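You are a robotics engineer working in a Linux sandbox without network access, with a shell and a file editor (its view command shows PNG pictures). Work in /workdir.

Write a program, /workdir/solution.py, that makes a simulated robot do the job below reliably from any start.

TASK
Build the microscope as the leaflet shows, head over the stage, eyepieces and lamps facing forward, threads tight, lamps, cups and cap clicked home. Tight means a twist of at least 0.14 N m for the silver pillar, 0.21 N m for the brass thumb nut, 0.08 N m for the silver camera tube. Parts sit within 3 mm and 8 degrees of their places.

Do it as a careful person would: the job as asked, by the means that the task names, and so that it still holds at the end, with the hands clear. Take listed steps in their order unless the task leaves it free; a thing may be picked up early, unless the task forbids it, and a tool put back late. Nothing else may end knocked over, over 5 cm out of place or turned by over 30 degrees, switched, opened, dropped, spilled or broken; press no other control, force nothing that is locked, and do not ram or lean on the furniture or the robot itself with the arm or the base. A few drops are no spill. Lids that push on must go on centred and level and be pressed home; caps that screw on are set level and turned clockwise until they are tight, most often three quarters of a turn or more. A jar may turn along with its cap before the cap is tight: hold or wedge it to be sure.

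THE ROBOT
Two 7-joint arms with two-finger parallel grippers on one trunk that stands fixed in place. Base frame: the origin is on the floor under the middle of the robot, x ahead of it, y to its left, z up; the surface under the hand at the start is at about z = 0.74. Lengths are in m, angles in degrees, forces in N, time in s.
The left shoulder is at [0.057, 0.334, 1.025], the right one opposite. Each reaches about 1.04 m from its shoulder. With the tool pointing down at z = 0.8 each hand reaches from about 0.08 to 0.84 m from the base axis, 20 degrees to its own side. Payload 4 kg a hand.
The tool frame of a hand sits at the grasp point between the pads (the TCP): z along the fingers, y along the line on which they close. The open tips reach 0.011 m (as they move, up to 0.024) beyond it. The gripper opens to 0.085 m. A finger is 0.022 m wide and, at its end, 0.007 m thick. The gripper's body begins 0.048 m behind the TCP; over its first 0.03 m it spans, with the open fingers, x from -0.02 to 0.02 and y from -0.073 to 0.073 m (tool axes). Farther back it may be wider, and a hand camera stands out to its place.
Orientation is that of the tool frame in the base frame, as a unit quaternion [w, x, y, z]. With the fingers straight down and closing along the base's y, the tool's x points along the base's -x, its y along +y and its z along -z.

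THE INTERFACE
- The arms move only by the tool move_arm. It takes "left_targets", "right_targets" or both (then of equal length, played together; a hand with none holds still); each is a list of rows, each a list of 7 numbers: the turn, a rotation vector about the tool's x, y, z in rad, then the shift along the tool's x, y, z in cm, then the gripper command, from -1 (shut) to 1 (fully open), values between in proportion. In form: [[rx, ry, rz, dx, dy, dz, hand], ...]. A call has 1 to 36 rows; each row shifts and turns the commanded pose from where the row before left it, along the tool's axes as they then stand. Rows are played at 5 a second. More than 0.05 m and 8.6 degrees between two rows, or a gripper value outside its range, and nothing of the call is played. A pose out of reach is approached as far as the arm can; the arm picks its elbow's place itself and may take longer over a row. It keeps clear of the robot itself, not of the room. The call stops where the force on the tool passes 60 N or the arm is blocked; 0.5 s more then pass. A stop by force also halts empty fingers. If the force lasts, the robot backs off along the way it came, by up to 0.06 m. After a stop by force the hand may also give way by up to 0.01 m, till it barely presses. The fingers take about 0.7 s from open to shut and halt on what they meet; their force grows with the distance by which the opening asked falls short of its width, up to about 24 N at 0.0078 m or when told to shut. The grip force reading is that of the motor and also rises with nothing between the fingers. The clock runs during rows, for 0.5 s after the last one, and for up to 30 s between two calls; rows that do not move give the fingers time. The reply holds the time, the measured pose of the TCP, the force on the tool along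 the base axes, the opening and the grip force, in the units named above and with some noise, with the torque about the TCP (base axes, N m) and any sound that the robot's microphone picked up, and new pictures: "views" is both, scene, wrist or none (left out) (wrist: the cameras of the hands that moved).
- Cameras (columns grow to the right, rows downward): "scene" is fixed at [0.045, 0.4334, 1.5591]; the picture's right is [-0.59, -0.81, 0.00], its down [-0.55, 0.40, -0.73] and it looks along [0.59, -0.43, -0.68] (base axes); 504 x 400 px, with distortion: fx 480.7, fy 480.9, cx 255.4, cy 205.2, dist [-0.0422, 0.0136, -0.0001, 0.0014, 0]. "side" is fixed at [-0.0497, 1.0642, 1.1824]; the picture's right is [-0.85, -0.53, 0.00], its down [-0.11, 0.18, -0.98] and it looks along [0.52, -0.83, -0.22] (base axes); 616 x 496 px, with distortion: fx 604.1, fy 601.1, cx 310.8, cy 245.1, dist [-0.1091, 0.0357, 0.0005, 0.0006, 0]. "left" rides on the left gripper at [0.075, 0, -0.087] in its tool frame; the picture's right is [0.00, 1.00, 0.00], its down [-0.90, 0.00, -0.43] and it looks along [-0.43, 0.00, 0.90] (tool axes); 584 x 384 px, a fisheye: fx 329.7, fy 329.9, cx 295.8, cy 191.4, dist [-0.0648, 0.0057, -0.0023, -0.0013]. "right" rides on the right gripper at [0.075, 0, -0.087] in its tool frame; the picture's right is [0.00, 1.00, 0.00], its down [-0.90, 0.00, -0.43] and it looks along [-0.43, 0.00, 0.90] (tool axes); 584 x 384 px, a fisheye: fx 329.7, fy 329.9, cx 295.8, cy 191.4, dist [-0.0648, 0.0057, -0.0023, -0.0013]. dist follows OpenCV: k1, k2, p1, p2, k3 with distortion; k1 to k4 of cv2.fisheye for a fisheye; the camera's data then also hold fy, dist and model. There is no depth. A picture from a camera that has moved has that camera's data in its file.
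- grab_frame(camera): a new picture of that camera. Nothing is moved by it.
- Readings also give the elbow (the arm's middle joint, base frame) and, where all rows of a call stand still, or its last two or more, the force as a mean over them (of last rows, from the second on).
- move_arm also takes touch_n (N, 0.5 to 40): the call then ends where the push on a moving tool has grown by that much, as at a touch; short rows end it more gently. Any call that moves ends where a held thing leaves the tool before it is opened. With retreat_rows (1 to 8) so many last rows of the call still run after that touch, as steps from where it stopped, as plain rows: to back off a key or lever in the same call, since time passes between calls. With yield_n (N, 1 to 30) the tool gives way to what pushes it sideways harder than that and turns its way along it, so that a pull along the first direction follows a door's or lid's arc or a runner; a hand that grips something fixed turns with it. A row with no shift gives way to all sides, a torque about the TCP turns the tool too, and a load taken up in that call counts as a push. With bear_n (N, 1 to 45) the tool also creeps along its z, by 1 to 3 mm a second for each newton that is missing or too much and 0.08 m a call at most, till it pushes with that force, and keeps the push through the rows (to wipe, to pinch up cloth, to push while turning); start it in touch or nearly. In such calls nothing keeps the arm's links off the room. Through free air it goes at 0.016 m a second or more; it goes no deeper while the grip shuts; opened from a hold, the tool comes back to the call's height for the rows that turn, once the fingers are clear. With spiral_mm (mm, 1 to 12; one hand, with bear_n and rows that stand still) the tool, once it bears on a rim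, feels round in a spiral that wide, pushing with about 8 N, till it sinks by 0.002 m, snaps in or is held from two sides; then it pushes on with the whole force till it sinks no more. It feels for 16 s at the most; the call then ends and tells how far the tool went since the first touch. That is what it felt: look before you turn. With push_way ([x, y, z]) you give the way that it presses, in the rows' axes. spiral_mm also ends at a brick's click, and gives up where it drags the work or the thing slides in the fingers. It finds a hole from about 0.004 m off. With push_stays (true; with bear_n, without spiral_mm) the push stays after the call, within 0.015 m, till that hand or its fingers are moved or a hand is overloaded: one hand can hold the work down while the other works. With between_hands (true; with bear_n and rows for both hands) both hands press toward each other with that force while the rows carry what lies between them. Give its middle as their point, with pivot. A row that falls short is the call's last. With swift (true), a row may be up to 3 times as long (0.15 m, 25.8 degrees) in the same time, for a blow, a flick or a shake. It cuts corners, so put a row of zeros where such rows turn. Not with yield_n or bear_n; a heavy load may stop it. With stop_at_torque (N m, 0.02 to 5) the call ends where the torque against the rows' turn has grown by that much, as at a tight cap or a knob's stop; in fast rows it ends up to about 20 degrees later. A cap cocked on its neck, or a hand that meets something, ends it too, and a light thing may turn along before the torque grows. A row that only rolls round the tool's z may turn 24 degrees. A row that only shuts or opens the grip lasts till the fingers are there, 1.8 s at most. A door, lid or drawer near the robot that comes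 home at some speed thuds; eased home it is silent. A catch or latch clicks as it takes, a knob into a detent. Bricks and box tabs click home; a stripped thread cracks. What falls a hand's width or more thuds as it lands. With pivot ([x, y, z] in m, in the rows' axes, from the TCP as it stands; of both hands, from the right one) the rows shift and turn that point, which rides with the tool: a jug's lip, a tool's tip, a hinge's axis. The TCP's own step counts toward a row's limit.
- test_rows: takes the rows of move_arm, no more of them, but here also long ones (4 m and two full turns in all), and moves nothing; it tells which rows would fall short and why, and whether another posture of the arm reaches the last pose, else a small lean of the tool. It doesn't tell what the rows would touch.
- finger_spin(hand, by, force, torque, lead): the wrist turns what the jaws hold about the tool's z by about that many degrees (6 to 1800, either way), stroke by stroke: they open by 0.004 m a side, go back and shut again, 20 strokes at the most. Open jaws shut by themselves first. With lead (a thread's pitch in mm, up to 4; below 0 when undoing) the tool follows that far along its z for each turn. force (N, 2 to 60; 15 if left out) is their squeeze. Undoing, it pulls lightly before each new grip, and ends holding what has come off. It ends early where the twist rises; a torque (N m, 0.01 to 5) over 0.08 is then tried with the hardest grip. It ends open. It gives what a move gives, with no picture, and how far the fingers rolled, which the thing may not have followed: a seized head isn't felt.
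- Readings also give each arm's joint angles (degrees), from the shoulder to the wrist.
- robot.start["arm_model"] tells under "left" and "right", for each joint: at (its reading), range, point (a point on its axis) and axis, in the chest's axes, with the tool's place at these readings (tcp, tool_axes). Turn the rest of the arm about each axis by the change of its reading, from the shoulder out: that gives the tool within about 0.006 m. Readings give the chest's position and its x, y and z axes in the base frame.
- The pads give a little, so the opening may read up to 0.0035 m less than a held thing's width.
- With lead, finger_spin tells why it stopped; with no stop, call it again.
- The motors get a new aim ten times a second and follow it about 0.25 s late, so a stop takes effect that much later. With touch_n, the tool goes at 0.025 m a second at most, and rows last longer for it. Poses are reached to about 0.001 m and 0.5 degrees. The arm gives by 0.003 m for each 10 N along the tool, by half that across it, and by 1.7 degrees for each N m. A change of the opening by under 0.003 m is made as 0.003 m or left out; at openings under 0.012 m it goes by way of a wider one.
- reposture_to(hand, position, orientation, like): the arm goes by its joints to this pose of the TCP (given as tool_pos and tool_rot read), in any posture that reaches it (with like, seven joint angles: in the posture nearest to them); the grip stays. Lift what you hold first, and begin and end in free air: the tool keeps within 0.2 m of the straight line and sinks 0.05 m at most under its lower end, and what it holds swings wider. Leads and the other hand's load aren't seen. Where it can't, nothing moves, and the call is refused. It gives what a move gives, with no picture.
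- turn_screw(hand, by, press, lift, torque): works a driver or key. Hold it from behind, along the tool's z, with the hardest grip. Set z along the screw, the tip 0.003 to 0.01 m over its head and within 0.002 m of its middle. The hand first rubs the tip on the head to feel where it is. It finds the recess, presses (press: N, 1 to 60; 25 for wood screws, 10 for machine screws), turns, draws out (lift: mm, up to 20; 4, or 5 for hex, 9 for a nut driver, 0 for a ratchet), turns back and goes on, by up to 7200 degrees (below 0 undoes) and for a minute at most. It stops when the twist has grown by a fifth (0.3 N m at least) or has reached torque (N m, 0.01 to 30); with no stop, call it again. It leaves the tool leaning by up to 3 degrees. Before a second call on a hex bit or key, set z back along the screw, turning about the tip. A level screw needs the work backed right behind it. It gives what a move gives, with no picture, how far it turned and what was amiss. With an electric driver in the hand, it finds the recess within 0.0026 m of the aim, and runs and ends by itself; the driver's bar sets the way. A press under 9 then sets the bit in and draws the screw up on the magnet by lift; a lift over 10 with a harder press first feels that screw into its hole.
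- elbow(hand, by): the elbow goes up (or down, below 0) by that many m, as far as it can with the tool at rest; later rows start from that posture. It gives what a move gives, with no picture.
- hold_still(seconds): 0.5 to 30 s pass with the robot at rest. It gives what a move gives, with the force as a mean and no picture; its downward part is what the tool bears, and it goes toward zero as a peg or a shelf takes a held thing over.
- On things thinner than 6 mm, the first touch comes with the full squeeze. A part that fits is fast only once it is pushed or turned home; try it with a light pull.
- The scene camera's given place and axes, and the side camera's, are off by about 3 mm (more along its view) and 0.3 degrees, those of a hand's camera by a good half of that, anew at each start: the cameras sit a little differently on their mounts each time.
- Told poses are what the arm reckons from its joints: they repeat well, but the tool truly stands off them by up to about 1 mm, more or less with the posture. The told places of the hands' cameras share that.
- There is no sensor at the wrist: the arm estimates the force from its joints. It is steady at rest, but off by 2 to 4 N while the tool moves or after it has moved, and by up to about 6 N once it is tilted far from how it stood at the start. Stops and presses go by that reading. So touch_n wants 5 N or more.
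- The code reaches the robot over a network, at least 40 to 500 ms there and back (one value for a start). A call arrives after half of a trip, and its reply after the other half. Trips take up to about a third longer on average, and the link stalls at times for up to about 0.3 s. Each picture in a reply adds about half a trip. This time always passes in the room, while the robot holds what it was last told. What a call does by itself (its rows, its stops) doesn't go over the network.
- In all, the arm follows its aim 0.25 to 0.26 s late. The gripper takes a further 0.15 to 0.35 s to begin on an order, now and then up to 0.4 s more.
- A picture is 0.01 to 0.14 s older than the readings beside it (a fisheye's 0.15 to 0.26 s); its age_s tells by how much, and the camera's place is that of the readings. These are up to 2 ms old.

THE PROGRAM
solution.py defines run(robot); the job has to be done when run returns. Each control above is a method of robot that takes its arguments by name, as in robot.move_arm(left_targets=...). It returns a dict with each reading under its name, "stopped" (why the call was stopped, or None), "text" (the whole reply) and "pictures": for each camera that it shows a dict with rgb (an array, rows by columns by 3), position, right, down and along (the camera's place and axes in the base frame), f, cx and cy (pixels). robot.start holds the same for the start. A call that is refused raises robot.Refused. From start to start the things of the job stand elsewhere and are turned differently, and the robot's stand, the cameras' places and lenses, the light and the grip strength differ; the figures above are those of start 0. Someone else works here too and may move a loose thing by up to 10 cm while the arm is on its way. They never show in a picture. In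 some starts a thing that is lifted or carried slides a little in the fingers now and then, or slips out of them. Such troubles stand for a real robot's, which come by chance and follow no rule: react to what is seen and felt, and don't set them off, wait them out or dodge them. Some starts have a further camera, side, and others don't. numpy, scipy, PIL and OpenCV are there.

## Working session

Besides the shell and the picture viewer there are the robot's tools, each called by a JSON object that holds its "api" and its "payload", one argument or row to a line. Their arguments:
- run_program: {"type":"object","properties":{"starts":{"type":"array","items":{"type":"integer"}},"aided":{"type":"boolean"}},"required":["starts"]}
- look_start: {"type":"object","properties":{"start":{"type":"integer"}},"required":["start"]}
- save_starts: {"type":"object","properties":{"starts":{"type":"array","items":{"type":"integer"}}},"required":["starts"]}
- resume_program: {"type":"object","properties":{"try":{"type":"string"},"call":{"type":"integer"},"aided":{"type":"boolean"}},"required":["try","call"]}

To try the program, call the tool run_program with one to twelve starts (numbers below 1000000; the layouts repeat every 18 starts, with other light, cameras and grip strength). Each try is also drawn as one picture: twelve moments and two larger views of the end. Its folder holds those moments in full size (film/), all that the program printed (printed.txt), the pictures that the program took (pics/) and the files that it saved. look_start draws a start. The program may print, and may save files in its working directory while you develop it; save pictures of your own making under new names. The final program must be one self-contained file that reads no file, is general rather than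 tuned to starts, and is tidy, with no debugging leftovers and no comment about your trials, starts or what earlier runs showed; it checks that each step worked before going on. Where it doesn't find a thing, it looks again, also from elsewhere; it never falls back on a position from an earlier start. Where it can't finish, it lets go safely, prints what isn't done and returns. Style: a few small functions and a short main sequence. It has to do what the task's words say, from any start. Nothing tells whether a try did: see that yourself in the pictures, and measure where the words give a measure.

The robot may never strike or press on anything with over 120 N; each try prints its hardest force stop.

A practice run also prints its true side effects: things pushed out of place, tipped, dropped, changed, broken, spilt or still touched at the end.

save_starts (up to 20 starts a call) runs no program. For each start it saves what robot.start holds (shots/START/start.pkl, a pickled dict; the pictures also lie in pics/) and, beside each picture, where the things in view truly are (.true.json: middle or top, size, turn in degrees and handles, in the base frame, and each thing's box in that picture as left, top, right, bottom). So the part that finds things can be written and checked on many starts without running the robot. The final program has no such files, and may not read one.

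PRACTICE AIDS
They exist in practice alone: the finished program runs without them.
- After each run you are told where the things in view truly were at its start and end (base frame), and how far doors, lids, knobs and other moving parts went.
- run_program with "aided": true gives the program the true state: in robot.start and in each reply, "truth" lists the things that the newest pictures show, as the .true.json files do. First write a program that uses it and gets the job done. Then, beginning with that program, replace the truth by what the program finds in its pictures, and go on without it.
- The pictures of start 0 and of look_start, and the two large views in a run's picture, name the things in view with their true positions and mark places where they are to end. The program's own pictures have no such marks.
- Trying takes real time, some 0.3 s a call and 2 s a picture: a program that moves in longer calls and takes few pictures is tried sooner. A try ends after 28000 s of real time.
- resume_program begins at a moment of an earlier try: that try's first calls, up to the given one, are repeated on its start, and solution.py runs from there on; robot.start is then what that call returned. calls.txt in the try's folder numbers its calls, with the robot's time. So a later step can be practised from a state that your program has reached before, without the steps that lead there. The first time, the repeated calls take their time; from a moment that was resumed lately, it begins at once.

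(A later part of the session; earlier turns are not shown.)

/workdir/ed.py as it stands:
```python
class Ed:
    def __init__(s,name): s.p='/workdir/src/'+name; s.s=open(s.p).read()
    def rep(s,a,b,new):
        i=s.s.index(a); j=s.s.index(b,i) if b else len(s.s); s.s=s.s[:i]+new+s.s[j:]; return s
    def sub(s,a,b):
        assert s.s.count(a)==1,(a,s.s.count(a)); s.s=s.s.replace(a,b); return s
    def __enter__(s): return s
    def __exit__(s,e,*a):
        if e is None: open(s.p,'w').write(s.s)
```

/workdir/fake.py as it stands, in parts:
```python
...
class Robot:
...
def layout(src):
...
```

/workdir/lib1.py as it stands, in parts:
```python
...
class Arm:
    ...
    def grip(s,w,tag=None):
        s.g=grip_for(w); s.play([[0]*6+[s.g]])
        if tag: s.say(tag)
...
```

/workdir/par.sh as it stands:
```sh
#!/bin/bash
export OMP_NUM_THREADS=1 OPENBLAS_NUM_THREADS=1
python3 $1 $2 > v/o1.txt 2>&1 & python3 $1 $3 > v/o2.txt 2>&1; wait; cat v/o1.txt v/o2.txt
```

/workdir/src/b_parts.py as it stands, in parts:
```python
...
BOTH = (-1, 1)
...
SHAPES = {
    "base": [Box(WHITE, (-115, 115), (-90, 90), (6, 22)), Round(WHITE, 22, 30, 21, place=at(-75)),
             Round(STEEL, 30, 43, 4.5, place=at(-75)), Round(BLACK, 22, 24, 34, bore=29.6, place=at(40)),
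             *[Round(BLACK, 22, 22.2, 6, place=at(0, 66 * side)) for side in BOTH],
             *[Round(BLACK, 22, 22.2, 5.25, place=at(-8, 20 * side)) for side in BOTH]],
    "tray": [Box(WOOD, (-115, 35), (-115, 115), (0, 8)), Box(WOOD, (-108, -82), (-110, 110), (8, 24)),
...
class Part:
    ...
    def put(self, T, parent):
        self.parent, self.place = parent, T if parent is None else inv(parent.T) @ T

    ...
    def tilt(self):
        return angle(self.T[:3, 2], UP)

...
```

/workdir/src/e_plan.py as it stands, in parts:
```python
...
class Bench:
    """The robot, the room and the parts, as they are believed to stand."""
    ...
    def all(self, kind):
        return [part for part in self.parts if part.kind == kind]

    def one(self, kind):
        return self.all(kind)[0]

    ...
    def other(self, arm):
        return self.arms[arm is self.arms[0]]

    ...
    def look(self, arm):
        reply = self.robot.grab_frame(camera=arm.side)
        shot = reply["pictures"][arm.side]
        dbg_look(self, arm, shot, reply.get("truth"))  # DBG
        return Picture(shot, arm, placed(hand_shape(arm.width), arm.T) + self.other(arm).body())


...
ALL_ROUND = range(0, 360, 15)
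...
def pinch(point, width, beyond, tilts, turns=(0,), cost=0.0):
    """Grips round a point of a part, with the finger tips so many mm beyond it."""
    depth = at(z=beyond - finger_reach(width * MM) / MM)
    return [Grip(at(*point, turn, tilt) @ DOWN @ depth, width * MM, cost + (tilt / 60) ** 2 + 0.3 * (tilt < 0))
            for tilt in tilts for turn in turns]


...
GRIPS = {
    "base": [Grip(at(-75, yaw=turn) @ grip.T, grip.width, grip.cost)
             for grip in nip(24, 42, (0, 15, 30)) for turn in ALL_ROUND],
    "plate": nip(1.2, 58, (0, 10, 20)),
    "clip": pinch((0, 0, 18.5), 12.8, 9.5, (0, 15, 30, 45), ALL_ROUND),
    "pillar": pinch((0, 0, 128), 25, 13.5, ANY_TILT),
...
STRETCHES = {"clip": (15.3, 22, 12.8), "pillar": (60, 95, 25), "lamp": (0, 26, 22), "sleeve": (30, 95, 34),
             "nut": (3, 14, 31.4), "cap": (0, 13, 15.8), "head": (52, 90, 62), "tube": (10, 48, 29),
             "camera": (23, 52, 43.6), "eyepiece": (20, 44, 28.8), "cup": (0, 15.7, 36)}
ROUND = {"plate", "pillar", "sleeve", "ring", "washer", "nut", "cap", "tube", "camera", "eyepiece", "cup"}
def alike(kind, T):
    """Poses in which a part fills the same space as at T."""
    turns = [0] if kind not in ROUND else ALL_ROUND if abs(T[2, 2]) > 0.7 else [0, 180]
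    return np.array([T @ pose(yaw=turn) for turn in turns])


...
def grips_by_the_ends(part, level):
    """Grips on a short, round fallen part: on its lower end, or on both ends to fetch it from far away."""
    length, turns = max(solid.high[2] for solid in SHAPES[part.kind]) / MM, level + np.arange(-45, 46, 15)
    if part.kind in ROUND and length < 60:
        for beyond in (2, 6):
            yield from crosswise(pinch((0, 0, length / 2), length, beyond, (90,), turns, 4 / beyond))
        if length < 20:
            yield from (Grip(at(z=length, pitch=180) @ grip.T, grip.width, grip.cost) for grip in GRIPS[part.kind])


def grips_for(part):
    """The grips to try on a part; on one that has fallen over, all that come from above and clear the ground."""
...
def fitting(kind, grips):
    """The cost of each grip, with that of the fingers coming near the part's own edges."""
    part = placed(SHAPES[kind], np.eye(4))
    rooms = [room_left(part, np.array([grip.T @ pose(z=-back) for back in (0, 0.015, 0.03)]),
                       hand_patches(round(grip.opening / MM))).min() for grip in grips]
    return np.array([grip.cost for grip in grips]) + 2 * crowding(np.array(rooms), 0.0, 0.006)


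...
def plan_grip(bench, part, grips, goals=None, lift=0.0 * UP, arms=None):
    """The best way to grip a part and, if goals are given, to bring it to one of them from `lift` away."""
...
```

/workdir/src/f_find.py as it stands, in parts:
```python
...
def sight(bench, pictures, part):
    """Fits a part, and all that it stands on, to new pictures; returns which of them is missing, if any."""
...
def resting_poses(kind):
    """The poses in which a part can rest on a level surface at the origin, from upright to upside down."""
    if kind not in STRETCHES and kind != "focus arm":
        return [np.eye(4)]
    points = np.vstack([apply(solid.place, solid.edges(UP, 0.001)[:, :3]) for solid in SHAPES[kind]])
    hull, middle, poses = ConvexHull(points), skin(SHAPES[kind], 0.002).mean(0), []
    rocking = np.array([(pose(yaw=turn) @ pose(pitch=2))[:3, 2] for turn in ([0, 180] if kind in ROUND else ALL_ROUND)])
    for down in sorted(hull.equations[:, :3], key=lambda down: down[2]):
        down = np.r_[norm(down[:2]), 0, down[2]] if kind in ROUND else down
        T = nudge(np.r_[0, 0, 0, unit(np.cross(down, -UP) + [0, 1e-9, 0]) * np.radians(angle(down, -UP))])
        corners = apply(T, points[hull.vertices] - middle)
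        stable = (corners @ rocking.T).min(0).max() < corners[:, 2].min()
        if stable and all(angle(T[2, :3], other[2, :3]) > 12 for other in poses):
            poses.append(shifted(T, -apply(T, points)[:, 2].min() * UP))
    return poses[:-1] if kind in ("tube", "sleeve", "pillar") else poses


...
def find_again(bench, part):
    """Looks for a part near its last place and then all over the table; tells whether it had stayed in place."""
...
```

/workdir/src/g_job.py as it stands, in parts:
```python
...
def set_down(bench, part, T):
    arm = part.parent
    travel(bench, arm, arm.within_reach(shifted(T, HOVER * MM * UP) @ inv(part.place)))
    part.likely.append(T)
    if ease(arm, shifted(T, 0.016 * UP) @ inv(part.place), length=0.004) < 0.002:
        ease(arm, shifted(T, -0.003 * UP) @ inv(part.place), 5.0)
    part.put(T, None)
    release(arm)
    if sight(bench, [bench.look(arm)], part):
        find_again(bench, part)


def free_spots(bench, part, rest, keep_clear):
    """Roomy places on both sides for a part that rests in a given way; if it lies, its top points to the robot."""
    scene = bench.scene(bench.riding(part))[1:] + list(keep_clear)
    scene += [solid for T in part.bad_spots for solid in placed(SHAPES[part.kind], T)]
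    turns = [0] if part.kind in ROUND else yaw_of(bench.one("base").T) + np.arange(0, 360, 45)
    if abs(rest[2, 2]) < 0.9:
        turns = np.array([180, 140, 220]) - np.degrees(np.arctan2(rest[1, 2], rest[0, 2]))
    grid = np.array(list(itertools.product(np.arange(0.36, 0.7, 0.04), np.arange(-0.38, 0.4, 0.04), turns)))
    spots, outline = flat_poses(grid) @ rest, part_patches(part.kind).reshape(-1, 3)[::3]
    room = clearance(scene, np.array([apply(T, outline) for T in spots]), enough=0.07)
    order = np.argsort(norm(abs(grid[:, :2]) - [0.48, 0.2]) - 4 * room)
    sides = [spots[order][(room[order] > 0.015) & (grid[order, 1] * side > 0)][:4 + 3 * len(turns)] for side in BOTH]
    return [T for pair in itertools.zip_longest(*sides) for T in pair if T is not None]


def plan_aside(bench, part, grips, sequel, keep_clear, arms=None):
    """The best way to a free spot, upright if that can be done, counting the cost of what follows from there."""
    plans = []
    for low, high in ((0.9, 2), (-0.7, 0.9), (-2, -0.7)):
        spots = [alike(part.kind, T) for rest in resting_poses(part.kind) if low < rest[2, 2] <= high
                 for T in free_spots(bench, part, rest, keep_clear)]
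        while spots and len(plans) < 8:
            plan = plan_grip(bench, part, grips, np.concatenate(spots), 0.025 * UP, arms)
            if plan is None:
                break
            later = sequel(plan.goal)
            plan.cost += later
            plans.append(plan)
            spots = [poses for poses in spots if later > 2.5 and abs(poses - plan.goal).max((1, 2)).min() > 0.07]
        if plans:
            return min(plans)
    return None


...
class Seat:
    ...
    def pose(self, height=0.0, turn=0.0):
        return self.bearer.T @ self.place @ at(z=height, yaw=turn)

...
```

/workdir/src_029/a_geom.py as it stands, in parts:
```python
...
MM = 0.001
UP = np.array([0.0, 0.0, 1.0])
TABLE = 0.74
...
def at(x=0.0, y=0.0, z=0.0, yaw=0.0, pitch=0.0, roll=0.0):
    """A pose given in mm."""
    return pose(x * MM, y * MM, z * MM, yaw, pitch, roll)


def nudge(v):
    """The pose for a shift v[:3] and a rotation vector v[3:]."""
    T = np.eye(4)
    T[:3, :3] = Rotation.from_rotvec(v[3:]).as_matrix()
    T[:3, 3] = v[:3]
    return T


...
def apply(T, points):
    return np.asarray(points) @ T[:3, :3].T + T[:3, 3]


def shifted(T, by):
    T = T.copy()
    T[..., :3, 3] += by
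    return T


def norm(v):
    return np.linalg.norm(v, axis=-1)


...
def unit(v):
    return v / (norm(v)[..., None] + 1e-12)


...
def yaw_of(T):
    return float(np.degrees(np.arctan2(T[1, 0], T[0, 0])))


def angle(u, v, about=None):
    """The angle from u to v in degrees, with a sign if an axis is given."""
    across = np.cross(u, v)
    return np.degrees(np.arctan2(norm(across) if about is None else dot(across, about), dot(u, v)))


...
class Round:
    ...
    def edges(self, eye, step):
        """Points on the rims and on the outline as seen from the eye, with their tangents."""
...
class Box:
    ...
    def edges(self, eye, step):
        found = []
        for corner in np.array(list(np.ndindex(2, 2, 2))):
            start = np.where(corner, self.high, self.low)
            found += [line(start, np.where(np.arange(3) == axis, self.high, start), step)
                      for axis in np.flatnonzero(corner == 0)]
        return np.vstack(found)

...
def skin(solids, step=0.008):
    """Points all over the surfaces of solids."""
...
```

```bash
cd /workdir && cat fake.py && ls runs
```

```text
# kinematic dry run: fake.py SOURCE...   (SOURCE = layout number with v/found, or run:start)
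import dev; from dev import *
G=dev.__dict__
class Robot:
    class Refused(Exception): pass
    def __init__(s,st):
        s.start=geo.start(st%18); s.arms={k:Arm(s,k) for k in('left','right')}; s.cmd={k:a.T for k,a in s.arms.items()}; s.hold={k:0 for k in s.arms}; s.clock=0; s.click=False; s.spun=0; s.calls=0
    def reply(s,text='',**k):
        r=dict(clock=s.clock,text=text,stopped=None,**k); s.calls+=1
        for n,a in s.arms.items():
            x,y,z,w=Rotation.from_matrix(a.T[:3,:3]).as_quat()
            r.update({n+'_tool_rot':[w,x,y,z],n+'_tool_pos':a.T[:3,3],n+'_joint angles':np.degrees(a.q),n+'_gripper_width':a.width,n+'_contact_force':[0,0,0]})
        return r
    def move_arm(s,left_targets=None,right_targets=None,**o):
        n='left' if left_targets else 'right'; a=s.arms[n]; rows=np.array(left_targets or right_targets); P=[]
        assert norm(rows[:,:3]).max()<np.radians(8.6) and norm(rows[:,3:6]).max()<5,rows
        for r in rows: s.cmd[n]=s.cmd[n]@nudge(np.r_[r[3:6]/100,r[:3]]); P.append(s.cmd[n])
        q,j,strain=(v[0] for v in a.follow(a.q,np.array(P)[None],elbow_up=False)); a.q=q[-1]; a.T=s.cmd[n]; s.clock+=len(rows)/5+.7
        if strain.max()>2.5: G['dbg'](f'   STRAIN {n} {strain.max():.1f}',np.degrees(q[strain.argmax()]).round())
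        if (j[:,3,1]<s.bench.wall+0.07).any(): G['dbg'](f'   ELBOW {j[:,3,1].min():.2f} wall {s.bench.wall:.2f}')
        want=(rows[-1,6]+1)/2*OPEN; a.width=max(want,s.hold[n]) if want==0 else want
        if want: s.hold[n]=0
        t='heard: snap' if s.click else ''; s.click=False
        return s.reply(t)
    def elbow(s,hand,by):
        a=s.arms[hand]; a.q=a.follow(a.q,np.array([[a.T]*12]))[0][0,-1]; s.clock+=2; return s.reply()
    def hold_still(s,seconds): return s.reply()
    def finger_spin(s,**k):
        s.spun+=1; s.clock+=60; return s.reply('torque asked',**{'fingers rolled':0 if s.spun%4==0 else 720})
def layout(src):
    if ':' in src:
        run,st=map(int,src.split(':')); L=pickle.load(open(f'runs/{run:03d}_start{st}/looks.pkl','rb')); l=L[16]; P=[Part(k,T) for k,T,_,_ in l['parts']]
        for p,(k,T,par,_) in zip(P,l['parts']):
            if par is not None: p.put(T,P[par])
        return st,P
    st=int(src); P=[Part(k,T) for k,T in pickle.load(open(f'v/found{st}.pkl','rb'))[1]]; one=lambda k:next(p for p in P if p.kind==k)
    if not 0.82<one('leaflet').T[0,3]<0.86: one('leaflet').put(pose(0.845,one('base').T[1,3],TABLE),None)
    for p in P:
        if p.kind in('plate','ring','washer','clip','lamp'): p.put(p.T,one('tray'))
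        if p.kind=='pillar': p.put(p.T,one('foot'))
    return st,P
real={k:G[k] for k in('close_in','press_home','tighten','build_in','travel')}
def dry(src,before=None,verbose=False):
    st,P=layout(src); R=Robot(st); out=[]; t0=time.process_time(); step=['']
    def dbg_(*a):
        s=' '.join(map(str,a)).strip()
        if s.startswith('STEP'): step[0]=s.split(' (')[0][5:]
        if verbose: print(s)
        if s.startswith(('TROUBLE','set aside','STRAIN','ELBOW','Traceback')) or s.startswith('way') and float(s.split()[3])>2.1: out.append(f'{step[0]}: {s[-400:]}')
    def survey_(b):
        b.parts=P; b.wall=min([b.wall]+[p.T[1,3]-0.13 for p in P]); b.one('base').built_in=True; R.bench=b
    def close_in_(plan,part): real['close_in'](plan,part); R.hold[plan.arm.side]=plan.grip.width
    def press_(seat,heard): R.click=True; return real['press_home'](seat,heard)
    def build_(b,seats,seat):
        if before: before(b,seat)
        real['build_in'](b,seats,seat)
    def best_(b,pics,part,c,play=None): return 1.0
    G.update(dbg=dbg_,survey=survey_,close_in=close_in_,press_home=press_,build_in=build_,sight=lambda *a:None,fit=lambda *a,**k:1.0,DROPS=0,SKEWS=0,best_of=best_,dbg_save=lambda b:None,find_again=lambda b,p:setattr(p,'in_doubt',False) or True,print=lambda *a:out.append(a[0][:150]))
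    Bench.look=lambda s,a:None
    G['run'](R); del G['print']
    o=[]
    for s in out:
        if s not in o: o.append(s)
    print(f'== {src} clock {R.clock:.0f} calls {R.calls} cpu {time.process_time()-t0:.0f} |',' | '.join(o),flush=True); return R
if __name__=='__main__':
    for s in sys.argv[1:]: dry(s,verbose=bool(__import__('os').environ.get('V')))
002_start4
003_start4
004_start9
005_start9
006_start9
007_start9
008_start9
009_start2
010_start9
011_start9
012_start9
013_start9
014_start9
015_start9
016_start9
017_start9
018_start9
019_start0
019_start1
019_start10
019_start12
019_start14
019_start16
019_start2
019_start3
019_start5
019_start6
019_start7
019_start8
020_start0
020_start3
020_start8
021_start0
021_start3
021_start8
022_start0
022_start3
022_start8
023_start8
024_start8
025_start101
025_start102
025_start103
025_start104
026_start105
026_start106
026_start107
026_start108
027_start109
027_start110
027_start111
027_start112
027_start113
027_start114
027_start115
027_start116
027_start117
027_start118
028_start119
028_start120
028_start121
028_start122
028_start123
028_start124
028_start125
028_start126
028_start127
028_start128
029_start129
029_start130
029_start131
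029_start132
029_start133
029_start134
029_start135
029_start136
029_start137
029_start138
029_start139
029_start140
```

```bash
cd /workdir && export OMP_NUM_THREADS=1 && cat > t52.py <<'E'
from dev import *
def old(kind):
    points = skin(SHAPES[kind], 0.002)
    hull, poses = ConvexHull(points), []
    rocking = np.array([(pose(yaw=turn) @ pose(pitch=2))[:3, 2] for turn in ([0, 180] if kind in ROUND else ALL_ROUND)])
    for down in sorted(hull.equations[:, :3], key=lambda down: down[2]):
        down = np.r_[norm(down[:2]), 0, down[2]] if kind in ROUND else down
        T = nudge(np.r_[0, 0, 0, unit(np.cross(down, -UP) + [0, 1e-9, 0]) * np.radians(angle(down, -UP))])
        corners = apply(T, points[hull.vertices] - points.mean(0))
        stable = (corners @ rocking.T).min(0).max() < corners[:, 2].min()
        if stable and all(angle(T[2, :3], other[2, :3]) > 12 for other in poses):
            poses.append(shifted(T, -apply(T, points)[:, 2].min() * UP))
    return poses[:-1] if kind in ("tube", "sleeve", "pillar") else poses
f=lambda P:' '.join(f"{angle(T[:3,2],UP):.0f}/{np.degrees(np.arctan2(T[2,1],T[2,0])):.0f}" for T in P)
for k in list(STRETCHES)+['focus arm']:
    print(k,'\n  old',f(old(k)),'\n  new',f(resting_poses(k)))
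E
python3 t52.py
```

```text
clip 
  old 23/180 84/-0 84/-92 84/92 147/127 147/-127 157/153 157/-153 
  new 23/180 27/144 27/-144 84/-92 84/92 143/-122 143/122 153/140 153/-140 159/180
pillar 
  old 0/0 90/180 
  new 0/0 90/180
lamp 
  old 76/175 76/-172 77/-158 77/158 80/132 80/-132 90/-95 90/95 96/-63 96/63 100/-45 100/45 101/0 
  new 76/-177 76/168 76/-165 77/-151 77/151 79/136 79/-136 92/91 92/-91 95/-78 95/78 99/-63 99/63 99/0 99/-21 99/21
sleeve 
  old 0/0 90/180 
  new 0/0 90/180
nut 
  old 0/0 90/180 180/180 
  new 0/0 90/180 180/180
cap 
  old 0/0 90/180 180/180 
  new 0/0 90/180 134/180 180/180
head 
  old 0/0 75/90 75/-90 80/180 90/0 145/180 
  new 0/0 71/-56 71/56 71/-116 71/116 75/-90 75/90 80/-179 90/-4 145/180
tube 
  old 0/0 90/180 
  new 0/0 90/180
camera 
  old 0/0 61/180 90/180 180/180 
  new 0/0 65/180 90/180 180/180
eyepiece 
  old 0/0 89/180 180/180 
  new 0/0 90/180 180/180
cup 
  old 0/0 75/180 180/180 
  new 0/0 81/180 180/180
focus arm 
  old 0/0 54/-84 54/84 89/-90 89/90 90/0 178/151 
  new 0/0 54/84 54/-84 89/90 89/-90 178/180
```

```bash
cd /workdir && cat cases.py && ls v/*.txt | head -50 && (time ./par.sh t40.py "27:109 27:111 27:116 27:118 26:105 26:107 28:119 28:120" "28:121 28:122 28:123 28:124 28:125 28:126 28:127 28:128" > v/t40_new.txt 2>&1 ) 2>&1 | tail -3; cut -c1-150 v/t40_new.txt
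```

```text
import dev; from dev import *
def slips(run,st):
    lines=open(f'runs/{run:03d}_start{st}/log.txt').read().split('\n'); L=looks_of(run,st); out=[]; kind=None
    for n,l in enumerate(lines):
        m=re.search(r'plan (.*?) (left|right) cost',l)
        if m: kind=m[1]
        if 'TROUBLE a part slipped' in l and kind!='base':
            t=int(l.split()[0]); t1=next((int(x.split()[0]) for x in lines[n+1:] if re.search('grasp w|RESCUE |LOST',x)),1e9)
            I=[i for i,x in enumerate(L) if t<x['clock']<t1+1]
            if len(I)>=3: out.append((kind,I))
    return L,out
def setup(run,st,L,kind,I):
    b,A=bench_of(st,L[I[0]]); before=L[I[0]-1]
    k=min((j for j,p in enumerate(b.parts) if p.kind==kind),key=lambda j:norm(before['parts'][j][1][:3,3]-before['T'][:3,3])); part=b.parts[k]
    for a in b.arms: a.mount=next(L[i]['mount'] for i in range(I[0],-1,-1) if L[i]['side']==a.side)
    pics=[picture_of(b,L[i]) for i in I]; mid=bounds_mid(kind)
    others=[apply(p.T,mid) for p in b.all(kind) if p is not part]
    tr=[t for i in I for t in L[i]['truth'] or [] if DBG_NAMES.get(t['name'])==kind and all(norm(t['centre']-o)>0.006 for o in others)]
    return b,part,pics,(tr[-1] if tr else None),before['parts'][k][1]
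def bounds_mid(kind):
    pts=skin(SHAPES[kind],0.003); return (pts.min(0)+pts.max(0))/2
def err(kind,T,t):
    if t is None: return f'tilt {angle(T[:3,2],UP):.0f} at {(T[:3,3]/MM).round()}'
    return f"d {norm(t['centre']-apply(T,bounds_mid(kind)))/MM:.0f} tilt {angle(T[:3,2],UP):.0f}/{t.get('tilt',0)}"
v/o0.txt
v/o1.txt
v/o2.txt
v/truth.txt
Still running in the background as job /tmp/bash_jobs.1000/9ea978f6e3b0 (pid 19084).
```

```bash
cd /workdir && cut -c1-135 v/t40_new.txt
```

```text
109 31 tube | 0.84 tilt 0 at [828. 230. 740.] || 0.93 tilt 0 at [831. 229. 740.] (0.49 984/1550 -0.00) ; 0.39 tilt 0 at [837. 227. 740.
109 45 cap | 1.04 tilt 90 at [ 738. -496.  748.] || 1.04 tilt 90 at [ 738. -496.  748.] (0.65 296/450 -0.05) ; 0.91 tilt 0 at [ 742. -5
109 140 lamp | 0.81 d 2 tilt 97/97 || 0.69 d 1 tilt 98/97 (0.45 804/1172 -0.16) ; 0.42 d 5 tilt 60/97 (0.17 756/1376 -0.13) 54s
111 21 tube | 0.89 tilt 90 at [693. 361. 754.] || 0.86 tilt 90 at [734. 387. 754.] (0.53 168/307 -0.05) ; 0.82 tilt 90 at [693. 362. 75
111 50 cup | 0.64 tilt 0 at [ 825. -427.  740.] || 0.71 tilt 0 at [ 825. -427.  740.] (0.37 641/1049 -0.00) ; 0.63 tilt 180 at [ 828. -
111 80 focus arm | 1.22 d 1 tilt 0/0 || 0.72 d 1 tilt 0/0 (0.56 892/10627 0.10) ; 0.40 d 2 tilt 178/0 (0.42 -279/11055 -0.00) 35s
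111 94 pillar | 0.71 d 4 tilt 90/94 || 0.32 d 12 tilt 94/94 (0.28 583/1808 -0.17) ; 0.28 d 4 tilt 90/94 (0.31 500/1678 -0.21) 20s
111 126 camera | 0.95 d 1 tilt 90/90 || 0.79 d 1 tilt 90/90 (0.48 1705/3361 -0.05) ; 0.45 d 22 tilt 90/90 (0.34 917/4023 -0.05) 18s
111 193 nut | 1.26 d 1 tilt 0/1 || 1.00 d 0 tilt 0/1 (0.61 1021/1833 -0.00) ; 0.80 d 2 tilt 163/1 (0.58 1149/1813 -0.22) 14s
111 206 lamp | 1.06 d 1 tilt 92/92 || 0.99 d 1 tilt 92/92 (0.60 894/1429 -0.05) ; 0.74 d 3 tilt 79/92 (0.40 782/1412 -0.04) 60s
116 19 ring | 0.79 d 1 tilt 15/15 || 0.83 d 1 tilt 15/15 (0.56 478/895 -0.10) ; 0.67 d 5 tilt 0/15 (0.39 360/699 -0.08) 8s
116 28 clip | 0.71 d 5 tilt 47/39 || 0.63 d 2 tilt 39/39 (0.50 95/255 -0.14) ; 0.47 d 19 tilt 27/39 (0.32 78/172 -0.16) 52s
116 37 tube | 0.85 tilt 0 at [683. 168. 740.] || 0.90 tilt 0 at [684. 171. 740.] (0.45 1106/1710 -0.00) ; 0.15 tilt 0 at [684. 143. 740
116 56 camera | 1.13 d 1 tilt 0/0 || 1.07 d 1 tilt 0/0 (0.50 2516/3788 0.10) ; 0.66 d 6 tilt 14/0 (0.30 2624/3866 -0.11) 16s
116 70 eyepiece | 0.84 d 1 tilt 90/90 || 0.89 d 1 tilt 90/90 (0.63 321/722 -0.05) ; 0.59 d 23 tilt 90/90 (0.48 167/729 -0.05) 13s
116 78 pillar | 0.74 d 3 tilt 90/90 || 0.79 d 2 tilt 90/90 (0.45 488/866 -0.05) ; 0.72 d 9 tilt 90/90 (0.41 456/848 -0.07) 14s
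116 134 focus arm | 1.12 d 1 tilt 0/0 || 0.62 d 1 tilt 0/0 (0.50 176/8906 0.10) ; 0.02 d 78 tilt 45/0 (0.17 -105/2289 -0.12) 32s
116 148 lamp | 0.90 d 2 tilt 92/92 || 0.72 d 2 tilt 92/92 (0.62 296/860 -0.12) ; 0.54 d 3 tilt 79/92 (0.44 260/932 -0.10) 53s
116 156 head | 0.69 d 1 tilt 0/0 || 0.56 d 0 tilt 0/0 (0.39 2954/12069 -0.00) ; 0.11 d 50 tilt 62/0 (0.09 1248/5561 -0.13) 36s
118 68 lamp | 0.87 d 1 tilt 58/60 || 0.89 d 1 tilt 60/60 (0.58 1105/1754 -0.13) ; 0.51 d 2 tilt 76/60 (0.31 936/1682 -0.20) 48s
118 112 lamp | 1.12 d 1 tilt 76/76 || 0.97 d 1 tilt 76/76 (0.46 1140/1911 0.10) ; 0.58 d 7 tilt 99/76 (0.30 939/1883 -0.07) 38s
105 81 washer | 1.78 d 1 tilt 0/0 || 0.99 d 1 tilt 0/0 (0.57 383/627 -0.00) ; 0.42 d 19 tilt 19/0 (0.11 385/624 -0.12) 6s
107 81 nut | 1.07 d 1 tilt 0/1 || 1.11 d 1 tilt 0/1 (0.63 1269/1852 -0.00) ; 0.85 d 3 tilt 179/1 (0.62 1215/1839 -0.23) 16s
119 24 plate | 1.22 d 1 tilt 0/0 || 1.29 d 1 tilt 0/0 (0.59 2996/3504 0.10) ; 0.93 d 1 tilt 16/0 (0.50 3073/3678 -0.16) 10s
119 33 plate | 0.71 d 5 tilt 10/0 || 0.92 d 0 tilt 0/0 (0.29 3667/4062 -0.00) ; 0.74 d 7 tilt 0/0 (0.16 3208/3863 -0.00) 9s
119 92 ring | 0.87 d 1 tilt 13/14 || 1.03 d 0 tilt 13/14 (0.65 707/1018 -0.11) ; 0.66 d 5 tilt 0/14 (0.36 474/868 -0.08) 7s
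119 143 eyepiece | 1.19 d 1 tilt 0/0 || 1.17 d 0 tilt 0/0 (0.62 917/1415 0.10) ; 0.42 d 7 tilt 0/0 (0.18 486/1395 -0.00) 16s
119 157 eyepiece | 0.90 d 1 tilt 90/90 || 0.87 d 1 tilt 90/90 (0.63 426/1036 -0.05) ; 0.51 d 23 tilt 90/90 (0.48 115/1061 -0.05) 17s
120 83 cap | 1.16 tilt 0 at [ 536. -423.  740.] || 1.19 tilt 0 at [ 536. -423.  740.] (0.65 290/456 0.10) ; 1.07 tilt 180 at [ 537. -42
120 130 cup | 1.06 tilt 0 at [ 416. -330.  740.] || 0.88 tilt 0 at [ 416. -330.  740.] (0.41 440/761 0.10) ; 0.45 tilt 180 at [ 415. -3
Traceback (most recent call last):
  File "/workdir/t40.py", line 9, in <module>
    run,st=map(int,src.split(':')[:2]); L,S=slips(run,st)
                                            ~~~~~^^^^^^^^
  File "/workdir/cases.py", line 3, in slips
    lines=open(f'runs/{run:03d}_start{st}/log.txt').read().split('\n'); L=looks_of(run,st); out=[]; kind=None
                                                                          ~~~~~~~~^^^^^^^^
  File "/workdir/dev.py", line 50, in looks_of
    d=f'/workdir/runs/{run:03d}_start{st}'; L=pickle.load(open(d+'/looks.pkl','rb'))
                                                          ~~~~^^^^^^^^^^^^^^^^^^^^^
FileNotFoundError: [Errno 2] No such file or directory: '/workdir/runs/028_start121/looks.pkl'
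```

```bash
cd /workdir && ls runs/028_start*/looks.pkl; df -h . | tail -1; du -sh runs; export OMP_NUM_THREADS=1; (./par.sh t40.py "28:122 28:123 28:124 28:125" "28:126 28:127 28:128" > v/t40_new2.txt 2>&1 &) ; sleep 1; N=30 python3 sm.py 28 2>&1 | grep -E 'DROP|LOST|^==' | cut -c1-200 | head -80
```

```text
runs/028_start119/looks.pkl
runs/028_start120/looks.pkl
runs/028_start122/looks.pkl
runs/028_start123/looks.pkl
runs/028_start124/looks.pkl
runs/028_start127/looks.pkl
runs/028_start128/looks.pkl
/dev/vda        252G  3.9G   78G   5% /
2.4G	runs
== 119
231 plate: DROP plate after rows 8 
== 120
173 : DROP head after rows 7 
872 focus arm: DROP focus arm after rows 5 
== 121
334 plate: DROP plate after rows 6 
== 122
229 plate: DROP plate after rows 9 
== 123
241 : DROP tube after rows 7 
612 clip: DROP clip after rows 4 
== 124
217 : DROP tube after rows 10 
== 125
421 clip: DROP clip after rows 10 
== 126
262 clip: DROP clip after rows 5 
== 127
875 ring: DROP ring after rows 5 
1082 washer: DROP washer after rows 10 
== 128
```

```bash
cd /workdir && export OMP_NUM_THREADS=1 && cat > e14.py <<'E'
from ed import Ed
with Ed('g_job.py') as e:
    e.sub('''    plans = []
    for low, high in ((0.9, 2), (-0.7, 0.9), (-2, -0.7)):
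        spots = [alike(part.kind, T) for rest in resting_poses(part.kind) if low < rest[2, 2] <= high
''','''    plans, rests = [], resting_poses(part.kind)
    if part.kind == "clip" and part.tilt() > 120:  # laid down with its blade in the air, it falls on its side
        rests = rests + [at(z=6.4, pitch=-90) @ at(yaw=roll) for roll in range(-60, 61, 30)]
    for low, high in ((0.9, 2), (-0.7, 0.9), (-2, -0.7)):
        spots = [alike(part.kind, T) for rest in rests if low < rest[2, 2] <= high
''')
    e.sub('''    if sight(bench, [bench.look(arm)], part):
        find_again(bench, part)


def free_spots''','''    if sight(bench, [bench.look(arm)], part) or part.kind == "clip" and part.tilt() > 30:
        find_again(bench, part)


def free_spots''')
E
python3 e14.py && Z=-0.5 timeout 550 python3 t43.py 0/1/clip 1/2/clip 3/3/clip 5/4/clip 2>&1 | cut -c1-160
```

```text
== 0 
  clip 143 at [ 782. -142.] az 118 room 17 >143 >143 >143 LOST no hand can take the clip where it is 
  clip 143 at [ 775. -124.] az -19 room 35 >143 >143 >143 LOST no hand can take the clip where it is
== 1 
  clip 143 at [ 737. -177.] az -22 room 22 >143 >143 >143 LOST no hand can take the clip where it is 
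  clip 153 at [ 791. -299.] az 134 room 13 >153 >153 >153 LOST no hand can take the clip where it is
== 3 
  clip 159 at [781. -88.] az -82 room 34 >159 >159 >159 LOST no hand can take the clip where it is 
  clip 153 at [799. -91.] az 54 room 31 >153 >153 >153 LOST no hand can take the clip where it is
== 5 
  clip 153 at [705.  19.] az -52 room 31 >153 >153 >153 LOST no hand can take the clip where it is 
  clip 143 at [793.  12.] az -36 room 22 >143 >143 >143 LOST no hand can take the clip where it is
```

```bash
cd /workdir && export OMP_NUM_THREADS=1 && cat > t53.py <<'E'
from fake import *
st,P=layout('0'); R=Robot(st); b=Bench(R); b.parts=P; R.bench=b
p=b.one('clip')
for rest in resting_poses('clip'):
  for x,yaw in ((0.55,0),(0.75,0),(0.75,90),(0.75,180)):
    p.put(pose(x,0.45,TABLE,yaw)@rest,None); g=grips_for(p); g=g[:len(g)-len(GRIPS['clip'])]
    f=fitting('clip',g) if g else np.array([np.inf])
    pl=plan_grip(b,p,grips_for(p))
    print(f"{p.tilt():.0f} x {x} yaw {yaw}",len(g),np.isfinite(f).sum(),pl and round(pl.cost,1),flush=True)
E
timeout 500 python3 t53.py
```

```text
23 x 0.55 yaw 0 0 0 0.2
23 x 0.75 yaw 0 0 0 0.7
23 x 0.75 yaw 90 0 0 0.3
23 x 0.75 yaw 180 0 0 0.2
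27 x 0.55 yaw 0 0 0 0.5
27 x 0.75 yaw 0 0 0 0.7
27 x 0.75 yaw 90 0 0 0.5
27 x 0.75 yaw 180 0 0 0.2
27 x 0.55 yaw 0 0 0 0.2
27 x 0.75 yaw 0 0 0 0.6
27 x 0.75 yaw 90 0 0 0.3
27 x 0.75 yaw 180 0 0 0.4
84 x 0.55 yaw 0 30 26 3.5
84 x 0.75 yaw 0 30 26 3.9
84 x 0.75 yaw 90 30 26 3.4
84 x 0.75 yaw 180 30 26 4.1
84 x 0.55 yaw 0 30 26 3.9
84 x 0.75 yaw 0 30 26 4.1
84 x 0.75 yaw 90 30 26 3.7
84 x 0.75 yaw 180 30 26 3.9
143 x 0.55 yaw 0 32 26 4.4
143 x 0.75 yaw 0 32 26 4.7
143 x 0.75 yaw 90 32 26 4.5
143 x 0.75 yaw 180 32 26 4.6
143 x 0.55 yaw 0 32 26 4.6
143 x 0.75 yaw 0 32 26 4.8
143 x 0.75 yaw 90 32 26 4.6
143 x 0.75 yaw 180 32 26 4.6
153 x 0.55 yaw 0 20 20 None
153 x 0.75 yaw 0 20 20 None
153 x 0.75 yaw 90 20 20 None
153 x 0.75 yaw 180 20 20 4.3
153 x 0.55 yaw 0 20 20 4.6
153 x 0.75 yaw 0 20 20 None
153 x 0.75 yaw 90 20 20 4.4
153 x 0.75 yaw 180 20 20 4.2
159 x 0.55 yaw 0 10 10 None
159 x 0.75 yaw 0 10 10 None
159 x 0.75 yaw 90 10 10 None
159 x 0.75 yaw 180 10 10 3.9
```

```bash
cd /workdir && export OMP_NUM_THREADS=1 && sed -i 's/rests = rests + \[at(z=6.4, pitch=-90)/rests = rests + [at(z=16, pitch=-90)/' src/g_job.py && Z=-0.5 timeout 550 python3 t43.py 0/1/clip 1/2/clip 3/3/clip 5/4/clip 2>&1 | cut -c1-160; cut -c1-135 v/t40_new2.txt
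```

```text
== 0 
  clip 143 at [ 782. -142.] az 118 room 17 >143 >143 >143 LOST no hand can take the clip where it is 
  clip 143 at [ 775. -124.] az -19 room 35 >143 >143 >143 LOST no hand can take the clip where it is
== 1 
  clip 143 at [ 737. -177.] az -22 room 22 >143 >143 >143 LOST no hand can take the clip where it is 
  clip 153 at [ 791. -299.] az 134 room 13 >153 >153 >153 LOST no hand can take the clip where it is
== 3 
  clip 159 at [781. -88.] az -82 room 34 >159 >159 >159 LOST no hand can take the clip where it is 
  clip 153 at [799. -91.] az 54 room 31 >153 >153 >153 LOST no hand can take the clip where it is
== 5 
  clip 153 at [705.  19.] az -52 room 31 >153 >153 >153 LOST no hand can take the clip where it is 
  clip 143 at [793.  12.] az -36 room 22 >143 >143 >143 LOST no hand can take the clip where it is
122 24 plate | 0.60 d 3 tilt 0/10 || 1.03 d 1 tilt 10/10 (0.65 2497/3598 -0.10) ; 0.24 d 17 tilt 0/10 (0.05 1240/2824 -0.08) 7s
123 24 tube | 1.00 tilt 0 at [828. 354. 740.] || 0.33 tilt 0 at [829. 354. 740.] (0.30 -101/1059 0.10) ; -0.02 tilt 0 at [835. 355. 740
123 47 clip | 0.71 d 1 tilt 41/40 || 0.79 d 1 tilt 39/40 (0.62 62/134 -0.15) ; 0.44 d 24 tilt 25/40 (0.28 50/133 -0.10) 48s
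123 94 ring | 1.17 d 0 tilt 0/0 || 1.19 d 0 tilt 0/0 (0.65 621/989 0.10) ; 0.76 d 8 tilt 0/0 (0.37 456/685 -0.08) 8s
123 110 washer | 1.58 d 1 tilt 0/0 || 1.36 d 1 tilt 0/0 (0.66 450/528 0.10) ; 0.97 d 8 tilt 0/0 (0.46 207/244 -0.08) 6s
123 153 eyepiece | 0.86 d 1 tilt 90/90 || 0.88 d 1 tilt 90/90 (0.60 722/1542 -0.05) ; 0.71 d 23 tilt 90/90 (0.52 506/1506 -0.05) 23s
123 181 cup | 0.96 tilt 0 at [554. -65. 740.] || 0.89 tilt 0 at [554. -65. 740.] (0.46 523/791 -0.00) ; 0.62 tilt 180 at [555. -66. 756
123 233 cup | 0.85 tilt 74 at [ 459. -353.  754.] || 0.86 tilt 75 at [ 459. -353.  755.] (0.52 617/861 -0.15) ; 0.61 tilt 81 at [ 458. 
124 24 tube | 0.81 tilt 90 at [873. 268. 754.] || 0.65 tilt 90 at [874. 267. 754.] (0.33 395/757 -0.05) ; 0.63 tilt 90 at [875. 220. 75
Traceback (most recent call last):
  File "/workdir/t40.py", line 9, in <module>
    run,st=map(int,src.split(':')[:2]); L,S=slips(run,st)
                                            ~~~~~^^^^^^^^
  File "/workdir/cases.py", line 3, in slips
    lines=open(f'runs/{run:03d}_start{st}/log.txt').read().split('\n'); L=looks_of(run,st); out=[]; kind=None
                                                                          ~~~~~~~~^^^^^^^^
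  File "/workdir/dev.py", line 50, in looks_of
    d=f'/workdir/runs/{run:03d}_start{st}'; L=pickle.load(open(d+'/looks.pkl','rb'))
                                                          ~~~~^^^^^^^^^^^^^^^^^^^^^
FileNotFoundError: [Errno 2] No such file or directory: '/workdir/runs/028_start125/looks.pkl'
Traceback (most recent call last):
  File "/workdir/t40.py", line 9, in <module>
    run,st=map(int,src.split(':')[:2]); L,S=slips(run,st)
                                            ~~~~~^^^^^^^^
  File "/workdir/cases.py", line 3, in slips
    lines=open(f'runs/{run:03d}_start{st}/log.txt').read().split('\n'); L=looks_of(run,st); out=[]; kind=None
                                                                          ~~~~~~~~^^^^^^^^
  File "/workdir/dev.py", line 50, in looks_of
    d=f'/workdir/runs/{run:03d}_start{st}'; L=pickle.load(open(d+'/looks.pkl','rb'))
                                                          ~~~~^^^^^^^^^^^^^^^^^^^^^
FileNotFoundError: [Errno 2] No such file or directory: '/workdir/runs/028_start126/looks.pkl'
```

```bash
cd /workdir && export OMP_NUM_THREADS=1 && cat > e15.py <<'E'
from ed import Ed
with Ed('f_find.py') as e:
    e.sub('''    points = np.vstack([apply(solid.place, solid.edges(UP, 0.001)[:, :3]) for solid in SHAPES[kind]])
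    hull, middle, poses = ConvexHull(points), skin(SHAPES[kind], 0.002).mean(0), []
''','''    points = skin(SHAPES[kind], 0.002)
    hull, poses = ConvexHull(points), []
''')
    e.sub('''        corners = apply(T, points[hull.vertices] - middle)
''','''        corners = apply(T, points[hull.vertices] - points.mean(0))
''')
    e.sub('''        if stable and all(''','''        on_end = kind == "focus arm" and abs(T[2, 0]) > 0.9
        if stable and not on_end and all(''')
E
python3 e15.py && cat > t53.py <<'E'
from fake import *
st,P=layout('0'); R=Robot(st); b=Bench(R); b.parts=P; R.bench=b
p=b.one('clip')
for rest in resting_poses('clip')[4:]:
  for x,yaw in ((0.75,0),(0.75,90),(0.75,180),(0.75,270)):
    p.put(pose(x,0.45,TABLE,yaw)@rest,None); g=grips_for(p)
    pl=plan_grip(b,p,g)
    out=[]
    for z in (6.4,16,25):
      rests=[at(z=z, pitch=-90) @ at(yaw=roll) for roll in range(-60, 61, 30)]
      spots=np.array([T for r in rests for T in free_spots(b,p,r,())])
      q=plan_grip(b,p,g,spots,0.025*UP); out.append((len(spots),q and round(q.cost,1)))
    print(f"{p.tilt():.0f} x {x} yaw {yaw}",len(g),pl and (round(pl.cost,1),pl.grip.T[:3,2].round(2)),out,flush=True)
E
timeout 500 python3 t53.py
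```

```text
147 x 0.75 yaw 0 124 (np.float64(4.9), array([ 0.3 , -0.4 ,  0.87])) [(130, None), (130, None), (130, None)]
147 x 0.75 yaw 90 124 (np.float64(4.8), array([ 0.3 , -0.4 ,  0.87])) [(130, None), (130, None), (130, None)]
147 x 0.75 yaw 180 124 (np.float64(4.8), array([ 0.42, -0.57,  0.71])) [(130, None), (130, None), (130, None)]
147 x 0.75 yaw 270 124 (np.float64(5.3), array([ 0.3 , -0.4 ,  0.87])) [(130, None), (130, None), (130, None)]
147 x 0.75 yaw 0 124 (np.float64(4.8), array([0.3 , 0.4 , 0.87])) [(130, None), (130, None), (130, None)]
147 x 0.75 yaw 90 124 (np.float64(4.7), array([0.42, 0.57, 0.71])) [(130, None), (130, None), (130, None)]
147 x 0.75 yaw 180 124 (np.float64(5.2), array([0.42, 0.57, 0.71])) [(130, None), (130, None), (130, None)]
147 x 0.75 yaw 270 124 (np.float64(4.9), array([0.3 , 0.4 , 0.87])) [(130, None), (130, None), (130, None)]
157 x 0.75 yaw 0 108 None [(130, None), (130, None), (130, None)]
157 x 0.75 yaw 90 108 None [(130, None), (130, None), (130, None)]
157 x 0.75 yaw 180 108 (np.float64(4.0), array([ 0.45, -0.23,  0.87])) [(130, None), (130, None), (130, None)]
157 x 0.75 yaw 270 108 (np.float64(4.1), array([ 0.45, -0.23,  0.87])) [(130, None), (130, None), (130, None)]
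157 x 0.75 yaw 0 108 None [(130, None), (130, None), (130, None)]
157 x 0.75 yaw 90 108 (np.float64(4.3), array([0.45, 0.23, 0.87])) [(130, None), (130, None), (130, None)]
157 x 0.75 yaw 180 108 (np.float64(4.5), array([0.45, 0.23, 0.87])) [(130, None), (130, None), (130, None)]
157 x 0.75 yaw 270 108 None [(130, None), (130, None), (130, None)]
```

```bash
cd /workdir && export OMP_NUM_THREADS=1 && cat > e16.py <<'E'
from ed import Ed
with Ed('g_job.py') as e:
    e.sub('''        turns = np.array([180, 140, 220]) - np.degrees(np.arctan2(rest[1, 2], rest[0, 2]))
''','''        turns = np.array([180, 140, 220] + [0, 40, -40] * int(part.tilt() > 120)) - yaw_of(rest[:, 2:])
''')
    e.sub('''    """Roomy places on both sides for a part that rests in a given way; if it lies, its top points to the robot."""''',
          '''    """Roomy places on both sides for a part that rests in a given way; if it lies, best with its top to the robot."""''')
E
python3 e16.py && timeout 300 python3 t53.py | cut -c1-200 | awk '{print $1,$5,$(NF-5),$(NF-4),$(NF-3),$(NF-2),$(NF-1),$NF}'
```

```text
147 0 [(220, None), (220, None), (220, None)]
147 90 [(220, None), (220, None), (220, None)]
147 180 [(220, None), (220, None), (220, None)]
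147 270 [(220, None), (220, None), (220, None)]
147 0 [(220, None), (220, None), (220, None)]
147 90 [(220, None), (220, None), (220, None)]
147 180 [(220, None), (220, None), (220, None)]
147 270 [(220, None), (220, None), (220, None)]
157 0 [(220, None), (220, None), (220, None)]
157 90 [(220, None), (220, None), (220, None)]
157 180 [(220, None), (220, None), (220, None)]
157 270 [(220, None), (220, None), (220, None)]
157 0 [(220, None), (220, None), (220, None)]
157 90 [(220, None), (220, None), (220, None)]
157 180 [(220, None), (220, None), (220, None)]
157 270 [(220, None), (220, None), (220, None)]
```

```bash
cd /workdir && export OMP_NUM_THREADS=1 && cat > e17.py <<'E'
from ed import Ed
with Ed('g_job.py') as e:
    e.sub('''  # laid down with its blade in the air, it falls on its side
        rests = rests + [at(z=16, pitch=-90) @ at(yaw=roll) for roll in range(-60, 61, 30)]
''','''  # let go aslant on the tip of its blade, it falls on its side
        rests = rests + [at(z=30, pitch=90) @ at(yaw=55 * side) for side in BOTH]
''')
E
python3 e17.py && Z=-0.5 timeout 550 ./par.sh t43.py "0/1/clip 1/2/clip" "3/3/clip 5/4/clip" 2>&1 | cut -c1-160
```

```text
== 0 
  clip 157 at [ 724. -132.] az -34 room 11 >157 >157 >157 LOST no hand can take the clip where it is 
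  clip 147 at [ 792. -194.] az 6 room 15 >147 >147 >147 LOST no hand can take the clip where it is
== 1 
  clip 157 at [ 790. -206.] az -101 room 13 >157 >157 >157 LOST no hand can take the clip where it is 
  clip 157 at [ 776. -161.] az -130 room 37 >90 ok 9s
== 3 
  clip 157 at [781. -88.] az -55 room 34 >157 >157 >157 LOST no hand can take the clip where it is 
  clip 157 at [ 771. -106.] az -177 room 16 >157 >90 ok 41s
== 5 
  clip 157 at [705.  19.] az -38 room 22 >157 >157 >157 LOST no hand can take the clip where it is 
  clip 147 at [ 793. -180.] az -66 room 18 >147 >147 >147 LOST no hand can take the clip where it is
```

```bash
cd /workdir && export OMP_NUM_THREADS=1 && cat > e18.py <<'E'
from ed import Ed
with Ed('e_plan.py') as e:
    e.sub('''    """Grips on a short, round fallen part: on its lower end, or on both ends to fetch it from far away."""
    length, turns = max(solid.high[2] for solid in SHAPES[part.kind]) / MM, level + np.arange(-45, 46, 15)
''','''    """Grips on a short fallen part: on its lower end, or on both ends to fetch it from far away."""
    length, turns = max(solid.high[2] for solid in SHAPES[part.kind]) / MM, level + np.arange(-45, 46, 15)
    if part.kind == "clip" and part.tilt() > 120:
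        yield from pinch((0, 0, 1), 9.6, 3, (120, 135, 150, 165, 180), ALL_ROUND)
''')
E
python3 e18.py && Z=-0.5 timeout 550 ./par.sh t43.py "0/1/clip 1/2/clip" "3/3/clip 5/4/clip" 2>&1 | cut -c1-160
```

```text
== 0 
  clip 157 at [ 724. -132.] az -34 room 11 >90 ok 44s 
  clip 147 at [ 792. -194.] az 6 room 15 >147 >90 ok 121s
== 1 
  clip 157 at [ 790. -206.] az -101 room 13 >90 ok 20s 
  clip 157 at [ 792. -241.] az 168 room 12 >90 ok 36s
== 3 
  clip 157 at [781. -88.] az -55 room 34 >90 ok 21s 
  clip 157 at [ 771. -106.] az -177 room 16 >90 ok 30s
== 5 
  clip 157 at [705.  19.] az -38 room 22 >90 ok 22s 
  clip 147 at [ 793. -180.] az -66 room 18 >147 >147 >147 LOST no hand can take the clip where it is
```

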